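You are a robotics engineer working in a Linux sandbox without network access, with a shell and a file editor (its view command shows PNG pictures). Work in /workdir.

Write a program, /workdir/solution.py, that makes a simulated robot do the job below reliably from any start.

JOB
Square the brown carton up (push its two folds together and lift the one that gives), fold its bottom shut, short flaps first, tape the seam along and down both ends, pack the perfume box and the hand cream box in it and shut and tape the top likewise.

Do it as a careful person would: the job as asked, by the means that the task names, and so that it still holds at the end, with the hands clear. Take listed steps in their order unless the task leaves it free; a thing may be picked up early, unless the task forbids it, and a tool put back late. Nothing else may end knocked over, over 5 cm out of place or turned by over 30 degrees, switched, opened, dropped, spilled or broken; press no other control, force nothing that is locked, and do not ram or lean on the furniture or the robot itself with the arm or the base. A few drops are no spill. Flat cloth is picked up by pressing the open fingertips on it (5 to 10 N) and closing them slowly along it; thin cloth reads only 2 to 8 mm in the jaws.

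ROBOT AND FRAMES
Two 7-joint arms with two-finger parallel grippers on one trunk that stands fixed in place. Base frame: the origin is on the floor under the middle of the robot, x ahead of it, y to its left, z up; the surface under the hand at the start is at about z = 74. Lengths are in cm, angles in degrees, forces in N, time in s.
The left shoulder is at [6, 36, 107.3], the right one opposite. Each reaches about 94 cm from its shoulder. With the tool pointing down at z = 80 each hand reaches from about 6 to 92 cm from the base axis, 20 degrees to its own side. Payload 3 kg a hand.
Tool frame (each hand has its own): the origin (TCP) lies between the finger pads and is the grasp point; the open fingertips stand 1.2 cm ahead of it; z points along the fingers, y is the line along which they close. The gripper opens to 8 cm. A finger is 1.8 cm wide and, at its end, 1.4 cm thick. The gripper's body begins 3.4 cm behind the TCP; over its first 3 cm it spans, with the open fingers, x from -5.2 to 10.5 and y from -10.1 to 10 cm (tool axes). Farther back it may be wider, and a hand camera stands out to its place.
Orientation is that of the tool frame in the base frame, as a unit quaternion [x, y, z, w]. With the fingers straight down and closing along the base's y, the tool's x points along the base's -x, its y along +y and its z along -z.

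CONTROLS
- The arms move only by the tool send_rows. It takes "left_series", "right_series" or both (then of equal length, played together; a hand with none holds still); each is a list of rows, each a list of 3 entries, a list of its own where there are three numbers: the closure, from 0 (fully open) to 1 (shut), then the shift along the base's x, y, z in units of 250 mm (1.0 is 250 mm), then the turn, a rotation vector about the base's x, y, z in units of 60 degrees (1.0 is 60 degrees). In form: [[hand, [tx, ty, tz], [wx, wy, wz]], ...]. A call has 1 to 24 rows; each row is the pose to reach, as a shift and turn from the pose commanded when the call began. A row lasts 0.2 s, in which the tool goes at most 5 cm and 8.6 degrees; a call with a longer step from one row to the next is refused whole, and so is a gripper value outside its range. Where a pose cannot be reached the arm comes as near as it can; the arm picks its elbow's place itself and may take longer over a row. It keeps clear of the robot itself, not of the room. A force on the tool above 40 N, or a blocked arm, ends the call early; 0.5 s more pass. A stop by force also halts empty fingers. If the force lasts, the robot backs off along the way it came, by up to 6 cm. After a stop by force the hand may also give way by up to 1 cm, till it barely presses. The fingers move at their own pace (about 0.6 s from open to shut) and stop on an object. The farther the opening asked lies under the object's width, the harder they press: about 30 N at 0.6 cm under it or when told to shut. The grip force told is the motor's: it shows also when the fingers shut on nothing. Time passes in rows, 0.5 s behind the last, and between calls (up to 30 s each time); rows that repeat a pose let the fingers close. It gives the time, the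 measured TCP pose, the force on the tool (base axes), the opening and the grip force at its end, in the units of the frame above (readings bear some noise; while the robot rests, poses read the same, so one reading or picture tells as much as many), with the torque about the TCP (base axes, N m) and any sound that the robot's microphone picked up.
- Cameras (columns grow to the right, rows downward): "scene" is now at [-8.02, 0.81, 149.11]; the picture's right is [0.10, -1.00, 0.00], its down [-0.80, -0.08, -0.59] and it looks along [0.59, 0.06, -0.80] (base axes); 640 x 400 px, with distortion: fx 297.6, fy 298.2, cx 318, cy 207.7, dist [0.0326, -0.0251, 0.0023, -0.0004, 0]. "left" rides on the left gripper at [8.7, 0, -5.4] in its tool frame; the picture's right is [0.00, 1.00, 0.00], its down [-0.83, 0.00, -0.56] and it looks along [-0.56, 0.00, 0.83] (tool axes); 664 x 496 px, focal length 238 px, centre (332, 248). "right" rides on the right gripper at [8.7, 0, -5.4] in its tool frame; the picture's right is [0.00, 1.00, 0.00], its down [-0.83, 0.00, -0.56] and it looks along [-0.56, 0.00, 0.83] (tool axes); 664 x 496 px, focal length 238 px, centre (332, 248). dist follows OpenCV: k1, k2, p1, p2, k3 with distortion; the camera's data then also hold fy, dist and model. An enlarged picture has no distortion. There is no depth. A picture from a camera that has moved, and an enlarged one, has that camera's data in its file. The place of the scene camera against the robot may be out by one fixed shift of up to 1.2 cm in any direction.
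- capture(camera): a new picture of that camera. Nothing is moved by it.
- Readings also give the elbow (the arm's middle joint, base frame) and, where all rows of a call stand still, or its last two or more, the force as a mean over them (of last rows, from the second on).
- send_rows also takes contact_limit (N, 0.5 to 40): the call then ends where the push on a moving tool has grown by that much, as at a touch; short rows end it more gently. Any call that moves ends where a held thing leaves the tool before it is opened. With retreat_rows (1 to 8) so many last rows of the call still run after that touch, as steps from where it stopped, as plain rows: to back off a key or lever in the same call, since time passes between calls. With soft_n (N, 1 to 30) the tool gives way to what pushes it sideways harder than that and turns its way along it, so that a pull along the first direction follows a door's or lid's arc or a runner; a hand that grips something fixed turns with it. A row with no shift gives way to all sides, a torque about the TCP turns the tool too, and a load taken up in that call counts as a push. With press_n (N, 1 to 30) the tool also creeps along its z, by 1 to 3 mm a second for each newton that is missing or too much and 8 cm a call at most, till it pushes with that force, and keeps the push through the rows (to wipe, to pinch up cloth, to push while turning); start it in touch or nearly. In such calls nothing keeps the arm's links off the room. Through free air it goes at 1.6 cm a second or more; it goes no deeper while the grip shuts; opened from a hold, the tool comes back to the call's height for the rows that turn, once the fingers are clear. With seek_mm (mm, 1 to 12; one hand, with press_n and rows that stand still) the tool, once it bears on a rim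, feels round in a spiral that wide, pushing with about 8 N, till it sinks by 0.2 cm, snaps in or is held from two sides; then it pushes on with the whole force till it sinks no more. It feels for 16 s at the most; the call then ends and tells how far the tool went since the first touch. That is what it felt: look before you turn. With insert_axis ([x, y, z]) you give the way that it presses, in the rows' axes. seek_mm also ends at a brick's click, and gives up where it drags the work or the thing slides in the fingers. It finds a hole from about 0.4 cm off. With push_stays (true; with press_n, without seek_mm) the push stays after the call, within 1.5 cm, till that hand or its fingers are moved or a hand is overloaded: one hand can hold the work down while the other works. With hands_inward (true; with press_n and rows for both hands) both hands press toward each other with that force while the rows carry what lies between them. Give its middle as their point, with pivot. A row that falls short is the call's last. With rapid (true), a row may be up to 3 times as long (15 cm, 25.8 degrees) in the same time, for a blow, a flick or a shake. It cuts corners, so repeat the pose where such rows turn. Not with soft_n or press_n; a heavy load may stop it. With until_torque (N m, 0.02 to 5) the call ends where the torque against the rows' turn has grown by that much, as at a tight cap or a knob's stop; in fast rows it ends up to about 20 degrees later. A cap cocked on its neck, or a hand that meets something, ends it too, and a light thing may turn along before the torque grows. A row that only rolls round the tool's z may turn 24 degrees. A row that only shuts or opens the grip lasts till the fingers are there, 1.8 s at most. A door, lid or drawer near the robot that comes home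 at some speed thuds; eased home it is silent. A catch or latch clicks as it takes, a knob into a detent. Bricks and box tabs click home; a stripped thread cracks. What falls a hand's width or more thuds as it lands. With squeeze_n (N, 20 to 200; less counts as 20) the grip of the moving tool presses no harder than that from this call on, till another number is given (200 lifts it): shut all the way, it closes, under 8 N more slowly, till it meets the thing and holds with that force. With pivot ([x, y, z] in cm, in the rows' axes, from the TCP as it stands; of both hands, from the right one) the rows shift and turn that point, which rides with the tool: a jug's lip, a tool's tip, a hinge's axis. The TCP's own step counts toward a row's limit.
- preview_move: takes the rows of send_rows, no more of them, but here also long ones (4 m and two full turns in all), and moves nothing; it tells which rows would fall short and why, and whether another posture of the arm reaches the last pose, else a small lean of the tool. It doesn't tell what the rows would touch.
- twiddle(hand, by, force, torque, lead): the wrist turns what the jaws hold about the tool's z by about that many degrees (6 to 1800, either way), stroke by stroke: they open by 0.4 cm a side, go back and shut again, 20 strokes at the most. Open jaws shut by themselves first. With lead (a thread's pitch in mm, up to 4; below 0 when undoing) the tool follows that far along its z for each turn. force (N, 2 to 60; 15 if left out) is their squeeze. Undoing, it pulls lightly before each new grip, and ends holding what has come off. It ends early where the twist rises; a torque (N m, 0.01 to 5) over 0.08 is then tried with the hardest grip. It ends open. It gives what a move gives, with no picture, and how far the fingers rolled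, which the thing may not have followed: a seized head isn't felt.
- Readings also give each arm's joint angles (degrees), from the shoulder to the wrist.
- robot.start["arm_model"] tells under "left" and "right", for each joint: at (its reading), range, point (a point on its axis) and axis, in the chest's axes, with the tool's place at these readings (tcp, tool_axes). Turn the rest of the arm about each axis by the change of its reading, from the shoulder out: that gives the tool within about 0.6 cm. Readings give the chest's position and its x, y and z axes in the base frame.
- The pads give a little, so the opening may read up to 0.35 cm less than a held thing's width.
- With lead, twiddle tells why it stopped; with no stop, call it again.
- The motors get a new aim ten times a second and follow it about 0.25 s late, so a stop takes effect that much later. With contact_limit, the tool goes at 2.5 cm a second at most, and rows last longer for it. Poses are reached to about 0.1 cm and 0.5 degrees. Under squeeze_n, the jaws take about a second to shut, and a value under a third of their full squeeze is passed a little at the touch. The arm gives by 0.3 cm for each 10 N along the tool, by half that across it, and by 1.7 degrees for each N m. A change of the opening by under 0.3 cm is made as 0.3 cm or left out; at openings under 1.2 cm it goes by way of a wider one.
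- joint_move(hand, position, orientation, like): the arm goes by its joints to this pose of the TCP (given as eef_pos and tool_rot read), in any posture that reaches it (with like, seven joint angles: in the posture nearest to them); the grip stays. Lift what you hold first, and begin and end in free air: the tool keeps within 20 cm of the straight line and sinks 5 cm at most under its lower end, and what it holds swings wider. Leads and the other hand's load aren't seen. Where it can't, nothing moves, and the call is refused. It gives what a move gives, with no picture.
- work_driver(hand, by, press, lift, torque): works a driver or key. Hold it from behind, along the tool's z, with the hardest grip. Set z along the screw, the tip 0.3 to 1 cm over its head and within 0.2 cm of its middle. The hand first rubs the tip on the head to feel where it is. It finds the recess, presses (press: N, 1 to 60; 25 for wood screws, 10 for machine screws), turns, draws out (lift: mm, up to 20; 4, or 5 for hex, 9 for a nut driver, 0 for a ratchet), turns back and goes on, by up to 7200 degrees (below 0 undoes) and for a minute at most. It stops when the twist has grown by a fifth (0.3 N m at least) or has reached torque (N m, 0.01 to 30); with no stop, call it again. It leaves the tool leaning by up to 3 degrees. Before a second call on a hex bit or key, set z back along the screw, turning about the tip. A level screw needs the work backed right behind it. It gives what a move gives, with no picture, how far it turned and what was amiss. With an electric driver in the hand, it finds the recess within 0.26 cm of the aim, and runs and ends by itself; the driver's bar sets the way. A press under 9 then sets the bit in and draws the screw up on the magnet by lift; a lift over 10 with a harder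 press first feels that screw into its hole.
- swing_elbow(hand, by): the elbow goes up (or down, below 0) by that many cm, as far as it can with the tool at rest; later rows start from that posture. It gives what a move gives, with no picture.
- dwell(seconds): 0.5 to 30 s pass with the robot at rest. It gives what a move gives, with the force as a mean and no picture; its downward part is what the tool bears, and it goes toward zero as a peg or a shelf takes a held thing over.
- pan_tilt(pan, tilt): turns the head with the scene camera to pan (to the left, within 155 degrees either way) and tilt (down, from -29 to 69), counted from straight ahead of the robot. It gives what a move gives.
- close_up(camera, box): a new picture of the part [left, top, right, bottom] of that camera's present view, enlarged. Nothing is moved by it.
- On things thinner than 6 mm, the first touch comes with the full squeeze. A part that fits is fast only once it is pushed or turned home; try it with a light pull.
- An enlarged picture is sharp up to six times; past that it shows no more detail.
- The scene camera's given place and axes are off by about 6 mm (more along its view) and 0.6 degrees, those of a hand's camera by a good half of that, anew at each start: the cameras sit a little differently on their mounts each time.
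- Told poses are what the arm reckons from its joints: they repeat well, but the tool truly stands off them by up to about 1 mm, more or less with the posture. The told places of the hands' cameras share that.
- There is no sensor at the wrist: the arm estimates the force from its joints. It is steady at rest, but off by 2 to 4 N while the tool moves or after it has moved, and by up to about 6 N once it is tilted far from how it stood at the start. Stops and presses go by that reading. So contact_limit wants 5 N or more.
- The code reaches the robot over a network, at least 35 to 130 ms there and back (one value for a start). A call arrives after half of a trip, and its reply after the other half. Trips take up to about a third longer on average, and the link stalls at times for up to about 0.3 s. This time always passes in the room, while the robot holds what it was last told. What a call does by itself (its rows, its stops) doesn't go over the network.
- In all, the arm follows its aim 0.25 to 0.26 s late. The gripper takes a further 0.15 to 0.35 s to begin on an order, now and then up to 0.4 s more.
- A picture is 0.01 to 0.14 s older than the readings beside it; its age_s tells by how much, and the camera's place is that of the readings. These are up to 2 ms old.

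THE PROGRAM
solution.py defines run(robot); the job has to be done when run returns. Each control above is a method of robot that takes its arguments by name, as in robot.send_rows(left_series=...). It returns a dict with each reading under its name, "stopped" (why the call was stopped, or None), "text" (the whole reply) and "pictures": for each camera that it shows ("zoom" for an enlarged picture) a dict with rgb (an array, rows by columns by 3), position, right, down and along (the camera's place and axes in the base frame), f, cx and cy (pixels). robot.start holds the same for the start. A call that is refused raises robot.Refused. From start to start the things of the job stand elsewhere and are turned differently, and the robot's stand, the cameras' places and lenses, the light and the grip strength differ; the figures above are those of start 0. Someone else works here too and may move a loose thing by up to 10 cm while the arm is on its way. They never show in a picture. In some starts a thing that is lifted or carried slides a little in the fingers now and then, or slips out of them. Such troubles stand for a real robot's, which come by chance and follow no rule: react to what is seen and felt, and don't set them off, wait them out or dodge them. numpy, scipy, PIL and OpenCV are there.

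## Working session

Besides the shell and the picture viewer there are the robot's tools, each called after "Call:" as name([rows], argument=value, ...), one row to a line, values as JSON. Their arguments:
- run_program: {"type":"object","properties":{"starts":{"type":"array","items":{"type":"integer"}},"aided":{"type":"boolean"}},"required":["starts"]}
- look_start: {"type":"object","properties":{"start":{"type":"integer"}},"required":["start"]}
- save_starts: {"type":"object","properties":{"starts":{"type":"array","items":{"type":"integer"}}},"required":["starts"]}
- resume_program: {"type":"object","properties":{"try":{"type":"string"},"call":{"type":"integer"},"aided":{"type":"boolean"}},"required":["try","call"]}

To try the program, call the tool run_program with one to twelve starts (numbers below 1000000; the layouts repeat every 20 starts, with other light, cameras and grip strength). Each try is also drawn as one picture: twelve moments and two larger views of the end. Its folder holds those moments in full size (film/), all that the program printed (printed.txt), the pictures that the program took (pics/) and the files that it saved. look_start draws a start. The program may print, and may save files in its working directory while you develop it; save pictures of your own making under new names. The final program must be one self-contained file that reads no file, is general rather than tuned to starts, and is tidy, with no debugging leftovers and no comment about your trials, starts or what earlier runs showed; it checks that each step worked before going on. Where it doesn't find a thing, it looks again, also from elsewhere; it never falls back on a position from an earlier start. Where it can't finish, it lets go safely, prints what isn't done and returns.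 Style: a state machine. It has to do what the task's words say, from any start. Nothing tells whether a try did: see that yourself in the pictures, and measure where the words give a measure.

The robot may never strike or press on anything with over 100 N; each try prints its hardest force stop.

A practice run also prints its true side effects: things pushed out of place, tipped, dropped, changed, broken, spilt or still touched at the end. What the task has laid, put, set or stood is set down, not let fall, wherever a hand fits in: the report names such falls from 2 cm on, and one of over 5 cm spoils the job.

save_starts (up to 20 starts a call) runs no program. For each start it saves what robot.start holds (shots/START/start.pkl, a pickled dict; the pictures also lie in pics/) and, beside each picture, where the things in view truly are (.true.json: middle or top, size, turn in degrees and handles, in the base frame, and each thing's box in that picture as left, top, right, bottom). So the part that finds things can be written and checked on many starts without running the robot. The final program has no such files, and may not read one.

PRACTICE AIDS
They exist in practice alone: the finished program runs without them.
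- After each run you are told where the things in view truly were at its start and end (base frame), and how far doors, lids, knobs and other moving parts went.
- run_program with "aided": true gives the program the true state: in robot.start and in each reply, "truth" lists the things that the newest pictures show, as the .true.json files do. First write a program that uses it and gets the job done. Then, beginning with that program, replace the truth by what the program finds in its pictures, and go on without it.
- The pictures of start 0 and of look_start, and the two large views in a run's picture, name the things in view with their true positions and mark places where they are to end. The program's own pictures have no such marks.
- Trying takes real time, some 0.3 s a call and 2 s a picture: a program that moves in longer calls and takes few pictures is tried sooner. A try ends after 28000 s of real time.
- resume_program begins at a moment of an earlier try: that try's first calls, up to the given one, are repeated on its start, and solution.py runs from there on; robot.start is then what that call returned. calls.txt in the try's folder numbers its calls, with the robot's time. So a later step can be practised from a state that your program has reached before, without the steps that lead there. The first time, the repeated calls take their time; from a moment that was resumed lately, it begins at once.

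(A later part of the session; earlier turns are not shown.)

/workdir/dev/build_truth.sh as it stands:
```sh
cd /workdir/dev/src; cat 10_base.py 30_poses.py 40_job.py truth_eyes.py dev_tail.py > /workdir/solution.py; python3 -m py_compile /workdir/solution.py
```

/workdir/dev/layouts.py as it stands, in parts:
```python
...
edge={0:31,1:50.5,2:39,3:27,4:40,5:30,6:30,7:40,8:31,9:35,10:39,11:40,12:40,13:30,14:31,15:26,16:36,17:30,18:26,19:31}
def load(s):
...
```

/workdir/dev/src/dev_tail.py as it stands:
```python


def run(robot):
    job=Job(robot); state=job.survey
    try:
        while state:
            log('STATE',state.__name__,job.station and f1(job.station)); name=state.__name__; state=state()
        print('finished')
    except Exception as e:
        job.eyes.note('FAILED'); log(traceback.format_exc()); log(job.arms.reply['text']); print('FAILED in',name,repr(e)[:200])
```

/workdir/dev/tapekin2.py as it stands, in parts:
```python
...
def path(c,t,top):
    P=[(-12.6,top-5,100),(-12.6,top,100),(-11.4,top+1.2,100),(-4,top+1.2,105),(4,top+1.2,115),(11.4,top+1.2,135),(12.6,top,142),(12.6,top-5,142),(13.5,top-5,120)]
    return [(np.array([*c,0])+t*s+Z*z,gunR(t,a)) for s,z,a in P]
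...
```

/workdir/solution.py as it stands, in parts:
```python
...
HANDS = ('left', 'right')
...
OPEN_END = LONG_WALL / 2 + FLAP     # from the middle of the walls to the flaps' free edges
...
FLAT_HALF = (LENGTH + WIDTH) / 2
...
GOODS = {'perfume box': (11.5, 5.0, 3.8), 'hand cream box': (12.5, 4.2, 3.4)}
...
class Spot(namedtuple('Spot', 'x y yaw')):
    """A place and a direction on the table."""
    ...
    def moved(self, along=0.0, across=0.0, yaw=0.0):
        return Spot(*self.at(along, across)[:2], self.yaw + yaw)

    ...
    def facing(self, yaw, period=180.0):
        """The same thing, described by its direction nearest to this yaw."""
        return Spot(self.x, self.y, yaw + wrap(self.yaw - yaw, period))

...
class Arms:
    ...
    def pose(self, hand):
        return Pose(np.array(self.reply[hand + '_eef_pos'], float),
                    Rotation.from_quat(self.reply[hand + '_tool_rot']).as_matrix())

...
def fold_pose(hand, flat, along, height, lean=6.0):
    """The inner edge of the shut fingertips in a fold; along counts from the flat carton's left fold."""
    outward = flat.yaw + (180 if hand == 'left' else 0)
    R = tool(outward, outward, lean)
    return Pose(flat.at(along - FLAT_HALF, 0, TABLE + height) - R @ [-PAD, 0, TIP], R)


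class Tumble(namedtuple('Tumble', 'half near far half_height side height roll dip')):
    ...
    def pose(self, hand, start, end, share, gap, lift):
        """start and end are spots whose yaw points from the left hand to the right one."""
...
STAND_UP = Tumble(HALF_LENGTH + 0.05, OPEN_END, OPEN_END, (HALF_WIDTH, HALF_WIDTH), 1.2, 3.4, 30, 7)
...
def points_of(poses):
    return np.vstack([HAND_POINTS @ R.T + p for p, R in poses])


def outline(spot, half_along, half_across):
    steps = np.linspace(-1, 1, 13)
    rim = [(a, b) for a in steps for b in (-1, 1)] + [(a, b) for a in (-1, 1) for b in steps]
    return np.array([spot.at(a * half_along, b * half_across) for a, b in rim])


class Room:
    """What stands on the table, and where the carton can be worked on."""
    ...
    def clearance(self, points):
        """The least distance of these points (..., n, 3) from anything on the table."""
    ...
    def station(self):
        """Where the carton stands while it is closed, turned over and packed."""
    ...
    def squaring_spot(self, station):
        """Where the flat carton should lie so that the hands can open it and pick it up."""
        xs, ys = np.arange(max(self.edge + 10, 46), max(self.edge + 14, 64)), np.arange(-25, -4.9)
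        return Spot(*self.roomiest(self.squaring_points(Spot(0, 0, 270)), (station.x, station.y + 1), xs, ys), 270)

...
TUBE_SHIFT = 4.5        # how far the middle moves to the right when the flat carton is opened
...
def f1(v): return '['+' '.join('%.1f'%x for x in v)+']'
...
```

```bash
cd /workdir && bash dev/build_truth.sh
```

```text
(no output)
```

Call:
run_program(starts=[3], aided=true)

```text
start 3: the program ran to its end; ended at 101 s after 43 calls; force stops 0; side effects: parcel tray was pushed out of place; picture: runs/048_start3/film.png
truly, at the start (base frame, cm): brown carton middle [45.5, -8.5, 74.2], turned -90.0 degrees; perfume box middle [49.5, 28.8, 76.4], turned -154.0 degrees; brown carton inside top [41.2, -8.5, 81.8], turned -90.0 degrees; hand cream box middle [55.3, 18.2, 76.2], turned -149.0 degrees; brown carton back top flap middle [54.1, -23.5, 75.1], turned to 0.0 degrees (shut 90.0, open 0.0); wooden tray middle [52.4, 23.5, 74.6], turned -61.0 degrees; brown carton back wall middle [45.5, -23.5, 75.1], turned to 178.0 degrees (shut 90.0, open 0.0); brown carton front top flap middle [54.1, -8.5, 74.2], turned to 0.0 degrees (shut 90.0, open 0.0); brown carton left top flap middle [53.7, -5.0, 74.8], turned to 0.0 degrees (shut 90.0, open 0.0); brown carton left wall middle [45.5, -5.0, 74.8], turned to 2.0 degrees (shut 90.0, open 0.0); carton leaflet middle [85.5, -16.0, 87.3], turned -90.0 degrees; brown carton back bottom flap middle [36.8, -23.5, 75.1], turned to 0.0 degrees (shut 90.0, open 0.0); brown carton front bottom flap middle [36.8, -8.5, 74.2], turned to 0.0 degrees (shut 90.0, open 0.0); brown carton left bottom flap middle [37.2, -5.0, 74.8], turned to 0.0 degrees (shut 90.0, open 0.0); red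 tape gun middle [47.6, -47.0, 76.9], turned 0.0 degrees
truly, at the end (base frame, cm): brown carton middle [53.1, -16.5, 74.2], turned -87.0 degrees; perfume box middle [50.0, 15.7, 76.4], turned -154.0 degrees; brown carton inside top [48.9, -16.7, 81.8], turned -87.0 degrees; hand cream box middle [55.6, 5.8, 76.2], turned -150.0 degrees; brown carton left top flap middle [61.1, -12.5, 74.8], turned to 0.0 degrees (shut 90.0, open 0.0); carton leaflet middle [85.5, -16.0, 87.3], turned -90.0 degrees; brown carton back bottom flap middle [45.3, -32.0, 75.1], turned to 0.0 degrees (shut 90.0, open 0.0); brown carton front top flap middle [61.7, -16.0, 74.2], turned to 0.0 degrees (shut 90.0, open 0.0); brown carton right bottom flap middle [45.9, -35.4, 74.4], turned to -0.0 degrees (shut 90.0, open 0.0); brown carton left wall middle [52.9, -13.0, 74.8], turned to 2.0 degrees (shut 90.0, open 0.0); brown carton front bottom flap middle [44.5, -17.0, 74.2], turned to 0.0 degrees (shut 90.0, open 0.0); brown carton back wall middle [53.9, -31.5, 75.1], turned to 178.0 degrees (shut 90.0, open 0.0); brown carton left bottom flap middle [44.7, -13.5, 74.8], turned to 0.2 degrees (shut 90.0, open 0.0); brown carton back top flap middle [62.6, -31.0, 75.1], turned to 0.0 degrees (shut 90.0, open 0.0); red tape gun middle [47.6, -49.4, 76.9], turned 2.0 degrees; wooden tray middle [52.8, 10.4, 74.6], turned -62.0 degrees
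truly, parts that move: brown carton back top flap turns from 90 (shut) to 0 (open) degrees: 0 at the start, 0 to 0 on the way, 0 at the end; brown carton back wall turns from 90 (shut) to 0 (open) degrees: 178 at the start, 178 to 178 on the way, 178 at the end; brown carton front top flap turns from 90 (shut) to 0 (open) degrees: 0 at the start, 0 to 0 on the way, 0 at the end; brown carton left top flap turns from 90 (shut) to 0 (open) degrees: 0 at the start, 0 to 0 on the way, 0 at the end; brown carton left wall turns from 90 (shut) to 0 (open) degrees: 2 at the start, 2 to 2 on the way, 2 at the end; brown carton back bottom flap turns from 90 (shut) to 0 (open) degrees: 0 at the start, 0 to 0 on the way, 0 at the end; brown carton front bottom flap turns from 90 (shut) to 0 (open) degrees: 0 at the start, 0 to 0 on the way, 0 at the end; brown carton left bottom flap turns from 90 (shut) to 0 (open) degrees: 0 at the start, 0 to 0.2 on the way, 0.2 at the end
FAILED in fold_short_flaps Trouble('the left hand did not reach its pose')
```

```bash
cd /workdir && cut -c1-330 runs/048_start3/log.txt
```

```text
STATE survey None
survey (27, Spot(x=np.float64(76.3), y=np.float64(-18.0), yaw=0.0), {'perfume box': Spot(x=49.5, y=28.8, yaw=-154.0), 'hand cream box': Spot(x=55.3, y=18.2, yaw=-149.0)}, Spot(x=47.6, y=-47.0, yaw=0.0), Spot(x=np.float64(45.5), y=np.float64(-16.0), yaw=-90.0))
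STATE place_flat [53.0 -9.0 245.0]
flat [45.5 -16.0 270.0] true [45.5 -16.0 270.0] Kw=178 lw=2
   t=9 hover l [41.4 -6.0 84.0] e[-0.1 -0.0 -0.1] F[-3.1 -1.0 -0.3] w0.00 J[28,24,21,127,-16,32,-29] | r [41.5 -26.1 84.1] e[-0.0 -0.1 -0.0] F[1.2 0.0 2.3] w0.00 J[23,0,-8,162,1,18,-75]
flat [53.0 -14.0 270.0] true [52.7 -14.2 270.0] Kw=178 lw=2
   t=16 hover l [49.0 -3.9 83.8] e[0.0 0.0 0.0] F[-1.0 -0.3 -2.5] w0.00 J[23,29,20,119,-16,36,-36] | r [49.1 -24.0 83.9] e[0.0 0.0 0.0] F[0.9 -0.9 0.9] w0.00 J[22,10,-6,148,3,23,-76]
STATE place_flat [53.0 -9.0 245.0]
STATE square [53.0 -9.0 245.0]
flat [52.7 -14.2 270.0] true [52.7 -14.2 270.0] Kw=178 lw=2 rw=2
   t=18 hover l [52.7 7.3 83.1] e[0.0 -0.0 0.1] F[-1.4 0.3 0.6] w0.00 J[9,24,21,130,-7,25,-56] | r [52.7 -35.6 84.0] e[-0.0 0.0 0.1] F[-0.3 -0.6 0.6] w0.00 J[11,13,-10,143,19,26,-106]
   t=27 opened 40 l [53.0 4.7 76.5] e[0.3 -0.6 1.2] F[1.3 -8.2 21.1] w0.00 J[15,35,16,124,-12,19,-51] | r [52.6 -30.2 84.9] e[-0.1 -0.0 -0.1] F[0.7 -0.3 0.9] w0.00 J[18,11,-10,143,18,26,-98]
   t=32 opened 84 l [53.0 -5.6 77.1] e[0.3 -0.1 1.4] F[-4.5 -1.2 24.8] w0.00 J[7,45,31,118,-6,9,-56] | r [52.6 -31.2 90.2] e[-0.1 0.0 -0.1] F[-0.5 0.7 0.3] w0.00 J[17,3,-12,143,12,34,-94]
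   t=42 overfolded l [52.7 8.1 93.1] e[-0.0 -0.0 -0.0] F[-1.9 2.1 -1.7] w0.00 J[-2,12,33,128,-11,42,-52] | r [52.6 -19.8 78.7] e[0.0 0.0 0.0] F[-0.3 0.5 1.2] w0.00 J[22,24,-2,138,20,18,-89]
CARTON lying (0, 0) [52.7 -18.7 270.0] true [53.1 -16.5 273.0] Kw=178 rw=2 []
   t=70 parked l [42.0 26.0 110.0] e[-0.0 0.0 0.0] F[-0.3 0.9 1.9] w0.00 J[3,-33,12,146,7,67,10] | r [41.9 -44.0 110.0] e[0.0 0.0 0.0] F[-0.2 -0.3 1.4] w0.00 J[-9,-34,-3,147,-2,67,-11]
  OFF
STATE stand_up [53.0 -9.0 245.0]
   t=74 beside l [51.4 -1.4 84.5] e[-0.0 0.0 -0.1] F[-0.8 2.9 1.2] w3.00 J[15,34,9,127,115,71,-16] | r [53.1 -31.6 84.7] e[0.1 0.0 0.0] F[1.7 1.7 0.6] w3.00 J[-10,36,-9,123,73,95,-12]
   t=77 pinched l [51.6 -4.2 84.7] e[-0.0 0.0 0.1] F[0.2 2.1 -0.5] w3.00 J[17,36,11,124,117,68,-15] | r [52.9 -28.9 84.7] e[-0.0 -0.1 0.0] F[1.5 -0.2 -1.5] w3.00 J[-8,36,-8,125,77,94,-12]
   t=82 turned l [60.8 1.0 88.5] e[0.1 0.0 0.1] F[-0.9 3.6 0.6] w3.00 J[11,54,4,85,72,97,101] | r [50.3 -21.4 88.4] e[-0.0 -0.1 -0.0] F[-0.2 0.1 -1.7] w3.00 J[-3,21,-3,146,103,84,73]
CARTON bottom up (0, 0) [53.0 -9.0 245.0] true [53.5 -24.0 183.1] Kw=178 rw=2 []
   t=97 parked l [42.0 26.0 109.9] e[0.0 0.0 -0.0] F[-2.6 -0.7 0.4] w3.00 J[3,-33,11,146,6,67,10] | r [42.0 -44.0 110.0] e[0.0 0.0 0.0] F[-0.3 -0.2 1.1] w3.00 J[-7,-34,-4,147,-3,67,-10]
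  OFF
STATE fold_short_flaps [53.0 -9.0 245.0]
   t=100 FAILED l [65.1 -10.7 105.2] e[0.0 0.0 0.0] F[-1.0 -0.8 -1.3] w7.96 J[30,59,20,30,-8,100,-25] | r [36.0 -29.4 105.0] e[0.0 0.0 0.0] F[0.6 -0.7 -0.1] w8.00 J[-8,-56,21,168,24,56,61]
Traceback (most recent call last):
  File "solution.py", line 853, in run
    log('STATE',state.__name__,job.station and f1(job.station)); name=state.__name__; state=state()
                                                                                            ~~~~~^^
  File "solution.py", line 619, in fold_short_flaps
    arms.both(pose, [(0, 2.5, 13), (0, 2.5)])
    ~~~~~~~~~^^^^^^^^^^^^^^^^^^^^^^^^^^^^^^^^
  File "solution.py", line 211, in both
    return self.play({hand: [pose_of(hand, *way) for way in ways] for hand in HANDS}, **options)
           ~~~~~~~~~^^^^^^^^^^^^^^^^^^^^^^^^^^^^^^^^^^^^^^^^^^^^^^^^^^^^^^^^^^^^^^^^^^^^^^^^^^^^
  File "solution.py", line 177, in play
    if self.send({hand: rows[hand][first:first + 24] for hand in paths}, options):
       ~~~~~~~~~^^^^^^^^^^^^^^^^^^^^^^^^^^^^^^^^^^^^^^^^^^^^^^^^^^^^^^^^^^^^^^^^^
  File "solution.py", line 198, in send
    raise Trouble('the %s hand did not reach its pose' % hand)
<run_path>.Trouble: the left hand did not reach its pose

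time: 100.5
left_eef_pos: [65.06, -10.71, 105.23]
left_tool_rot: [0.536, 0.838, -0.075, -0.071]
left_wrist_force: [-1.0, -0.8, -1.3]
left_ft_torque: [-0.03, -0.28, 0.07]
left_grip_width: 7.96
left_gripper_force: 0.0
left_joint angles: [29.5, 59.2, 20.3, 29.6, -7.6, 99.8, -24.8]
left_elbow: [31.68, 18.21, 116.92]
left hand out of reach, approached as far as the arm can: row 10 (row 10: the arm is stretched; short by 1.1 cm and 2.0 degrees)
right_eef_pos: [35.97, -29.45, 105.01]
right_tool_rot: [0.547, 0.831, 0.079, 0.071]
right_wrist_force: [0.6, -0.7, -0.1]
right_ft_torque: [0.11, 0.41, 0.25]
right_grip_width: 8.0
right_gripper_force: 0.2
right_joint angles: [-8.0, -56.1, 21.1, 168.4, 23.5, 55.5, 61.0]
right_elbow: [-15.29, -29.99, 131.32]
left joints allow a turn about the tool's z of: [190.0, -150.0]
right joints allow a turn about the tool's z of: [90.0, -340.0]
chest position: [-0.01, -0.02, 107.31]
chest axes: [[1.0, -0.0001, 0.0001], [0.0001, 1.0, 0.0], [-0.0001, 0.0, 1.0]]
head pan, tilt: [8.1, 52.7]
```

View /workdir/runs/048_start3/film.png

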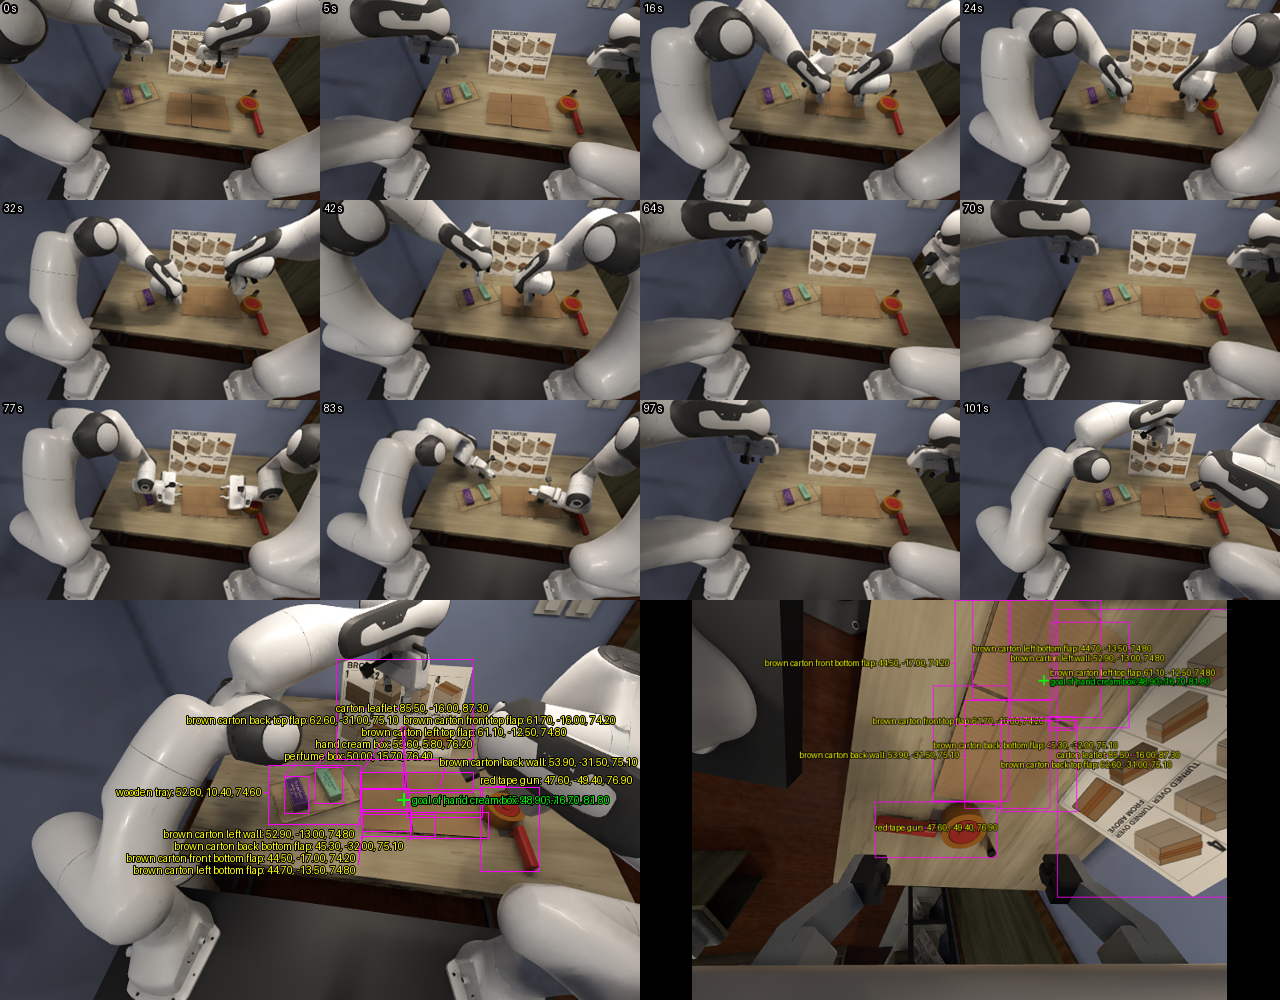

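```bash
cd /workdir && cat dev/t3.py; cat dev/layouts.py; grep -n "def squar" -A45 dev/steps.py | head -90
```

```text
import sys,os; os.chdir('/tmp'); sys.path[:0]=['/workdir','/workdir/dev']
from solution import *
import layouts,time
for s in range(20):
    T=layouts.load(s)
    if 'red tape gun' not in T: continue
    sp=lambda n:Spot(*T[n]['centre'][:2],T[n]['yaw']); edge=layouts.edge[s]; t0=time.time()
    L=sp('carton leaflet') if 'carton leaflet' in T else Spot(edge+59,-18,-90)
    room=Room(edge,L.moved(yaw=90).facing(0).moved(-9.7),{n:sp(n) for n in GOODS},sp('red tape gun')); st=room.station(); g=room.squaring_spot(st)
    flat=sp('brown carton').moved(7.5).facing(270,360); path=room.drag_path(flat,g)
    print(s,f1(st),f1(g),'%.1f'%room.clearance(room.squaring_points(g)),f1(flat),' '.join('%.0f,%.0f(%.0f)'%(p.x,p.y,room.clearance(outline(p,FLAT_HALF,OPEN_END))) for p in path),'%.1fs'%(time.time()-t0))
import json,numpy as np,cv2,math
edge={0:31,1:50.5,2:39,3:27,4:40,5:30,6:30,7:40,8:31,9:35,10:39,11:40,12:40,13:30,14:31,15:26,16:36,17:30,18:26,19:31}
def load(s):
    T={}
    for c in('scene','left','right'):
        for t in json.load(open(f'/workdir/shots/{s}/pics/000_{c}.true.json'))['things']: T.setdefault(t['name'],t)
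    if 'brown carton' not in T:
        t=T.get('brown carton inside')
        if t is not None:
            yaw=t['yaw']; u,v=yv(yaw); c=np.array(t['top'][:2])+4.3*v
        else:
            print(s,list(T)); yaw=0; c=np.array([0,0])
        T['brown carton']=dict(centre=[c[0],c[1],74.2],yaw=yaw)
    return T
def yv(a): a=math.radians(a); return np.array([math.cos(a),math.sin(a)]),np.array([-math.sin(a),math.cos(a)])
if __name__=='__main__':
  S=3; tiles=[]
  for s in range(20):
    T=load(s); im=np.full((95*S,125*S,3),255,np.uint8)
    px=lambda p:(int((45-p[1])*S),int((112-p[0])*S))
    def poly(P,c): cv2.fillPoly(im,[np.array([px(p) for p in P])],c)
    def box(c,yaw,a,b,col): u,v=yv(yaw); c=np.array(c[:2]); poly([c+u*i*a/2+v*j*b/2 for i,j in((1,1),(1,-1),(-1,-1),(-1,1))],col)
    poly([(edge[s],42),(edge[s],-80),(112,-80),(112,42)],(235,230,210))
    for n,col in(('carton leaflet',(150,150,150)),('wooden tray',(200,170,110)),('perfume box',(90,30,140)),('hand cream box',(90,200,150))):
        if n in T: t=T[n]; box(t['centre'],t['yaw'],t['size'][0],t['size'][1],col)
    t=T['brown carton']; u,v=yv(t['yaw']); box(np.array(t['centre'][:2])+u*7.5,t['yaw'],37,24.8,(170,120,70)); cv2.circle(im,px(np.array(t['centre'][:2])-11*u),4,(0,0,0),-1)
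    g=T.get('red tape gun',dict(yaw=0,centre=[0,0])); u,v=yv(g['yaw']); c=np.array(g['centre'][:2])
    cv2.circle(im,px(c+3.6*u+0.8*v),int(5.45*S),(230,140,20),-1); box(c-8.9*u-1.6*v,g['yaw'],12.8,2.3,(220,0,0)); cv2.line(im,px(c+8*u-2*v),px(c+14.15*u-5.05*v),(0,0,0),6)
    for x in range(20,111,10):
        for y in range(-80,41,10): cv2.circle(im,px((x,y)),2 if y==0 or x==50 else 1,(0,0,255),-1)
    cv2.putText(im,str(s),(5,25),0,0.9,(0,0,0),2); tiles.append(cv2.copyMakeBorder(im,1,1,1,1,0))
  cv2.imwrite('/workdir/dev/a.png',np.vstack([np.hstack(tiles[i:i+5]) for i in range(0,20,5)])[...,::-1])
```

```bash
cd /workdir && python3 dev/layouts.py && cat > dev/t4.py <<'E'
import sys,os; os.chdir('/tmp'); sys.path[:0]=['/workdir','/workdir/dev']
from solution import *
import layouts,time
def room_of(s):
    T=layouts.load(s)
    sp=lambda n:Spot(*T[n]['centre'][:2],T[n]['yaw']); edge=layouts.edge[s]
    L=sp('carton leaflet') if 'carton leaflet' in T else Spot(edge+59,-18,-90)
    return Room(edge,L.moved(yaw=90).facing(0).moved(-9.7),{n:sp(n) for n in GOODS},sp('red tape gun')),T
if __name__=='__main__':
  for s in (3,14,15):
    room,T=room_of(s); print(s,T['wooden tray'],room.obstacles[0])
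    g=room.squaring_spot(room.station())
    for flat in (g,Spot(45.5,-16,270)):
        tube=flat.moved(TUBE_SHIFT)
        P={'L0':fold_pose('left', flat, -2, 0.35),'L1':fold_pose('left', flat, 5, 1.1, 15),'R0':fold_pose('right', flat, 2 * FLAT_HALF + 2, 0.9)}
        for h in HANDS: P['T'+h]=STAND_UP.pose(h,tube,tube,0,3,0)
        print(' ',f1(flat),{k:round(float(room.clearance(points_of([p]))),1) for k,p in P.items()},room.clearance(outline(flat,FLAT_HALF,OPEN_END)))
E
python3 dev/t4.py
```

```text
3 {'name': 'wooden tray', 'centre': [52.4, 23.5, 74.6], 'size': [27.0, 17.0, 1.2], 'yaw': -61.0, 'tilt': 0, 'foot_top_z': [74.0, 75.2], 'box': [230, 162, 321, 221]} Obstacle(spot=Spot(x=52.4, y=23.5, yaw=118.68614757373942), half=array([12.5,  7.5]), radius=1, height=1.2)
  [53.0 -14.0 270.0] {'L0': 0.2, 'L1': 0.9, 'R0': -0.3, 'Tleft': 3.8, 'Tright': 0.2} 3.5204228184928574
  [45.5 -16.0 270.0] {'L0': 1.8, 'L1': 3.4, 'R0': -0.3, 'Tleft': 5.0, 'Tright': 0.8} 5.435785279839455
14 {'name': 'wooden tray', 'centre': [59.8, 15.0, 74.6], 'size': [27.0, 17.0, 1.2], 'yaw': -143.0, 'tilt': 0, 'foot_top_z': [74.0, 75.2], 'box': [236, 167, 323, 241]} Obstacle(spot=Spot(x=59.8, y=15.0, yaw=36.86989764584404), half=array([12.5,  7.5]), radius=1, height=1.2)
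  [47.0 -17.0 270.0] {'L0': 0.6, 'L1': 2.6, 'R0': -0.6, 'Tleft': 4.6, 'Tright': 2.1} -0.4399999999999995
  [45.5 -16.0 270.0] {'L0': 0.6, 'L1': 2.6, 'R0': 0.3, 'Tleft': 5.6, 'Tright': 3.0} -1.0
15 {'name': 'wooden tray', 'centre': [59.0, 24.8, 74.6], 'size': [27.0, 17.0, 1.2], 'yaw': -179.0, 'tilt': 0, 'foot_top_z': [74.0, 75.2], 'box': [230, 162, 296, 227]} Obstacle(spot=Spot(x=59.0, y=24.85, yaw=1.4320961841646498), half=array([12.5,  7.5]), radius=1, height=1.2)
  [55.0 -6.0 270.0] {'L0': -0.1, 'L1': 0.0, 'R0': 0.2, 'Tleft': 3.6, 'Tright': 0.4} 3.540565032170928
  [45.5 -16.0 270.0] {'L0': 3.8, 'L1': 6.3, 'R0': -1.6, 'Tleft': 6.8, 'Tright': -0.2} 2.4190701876287353
```

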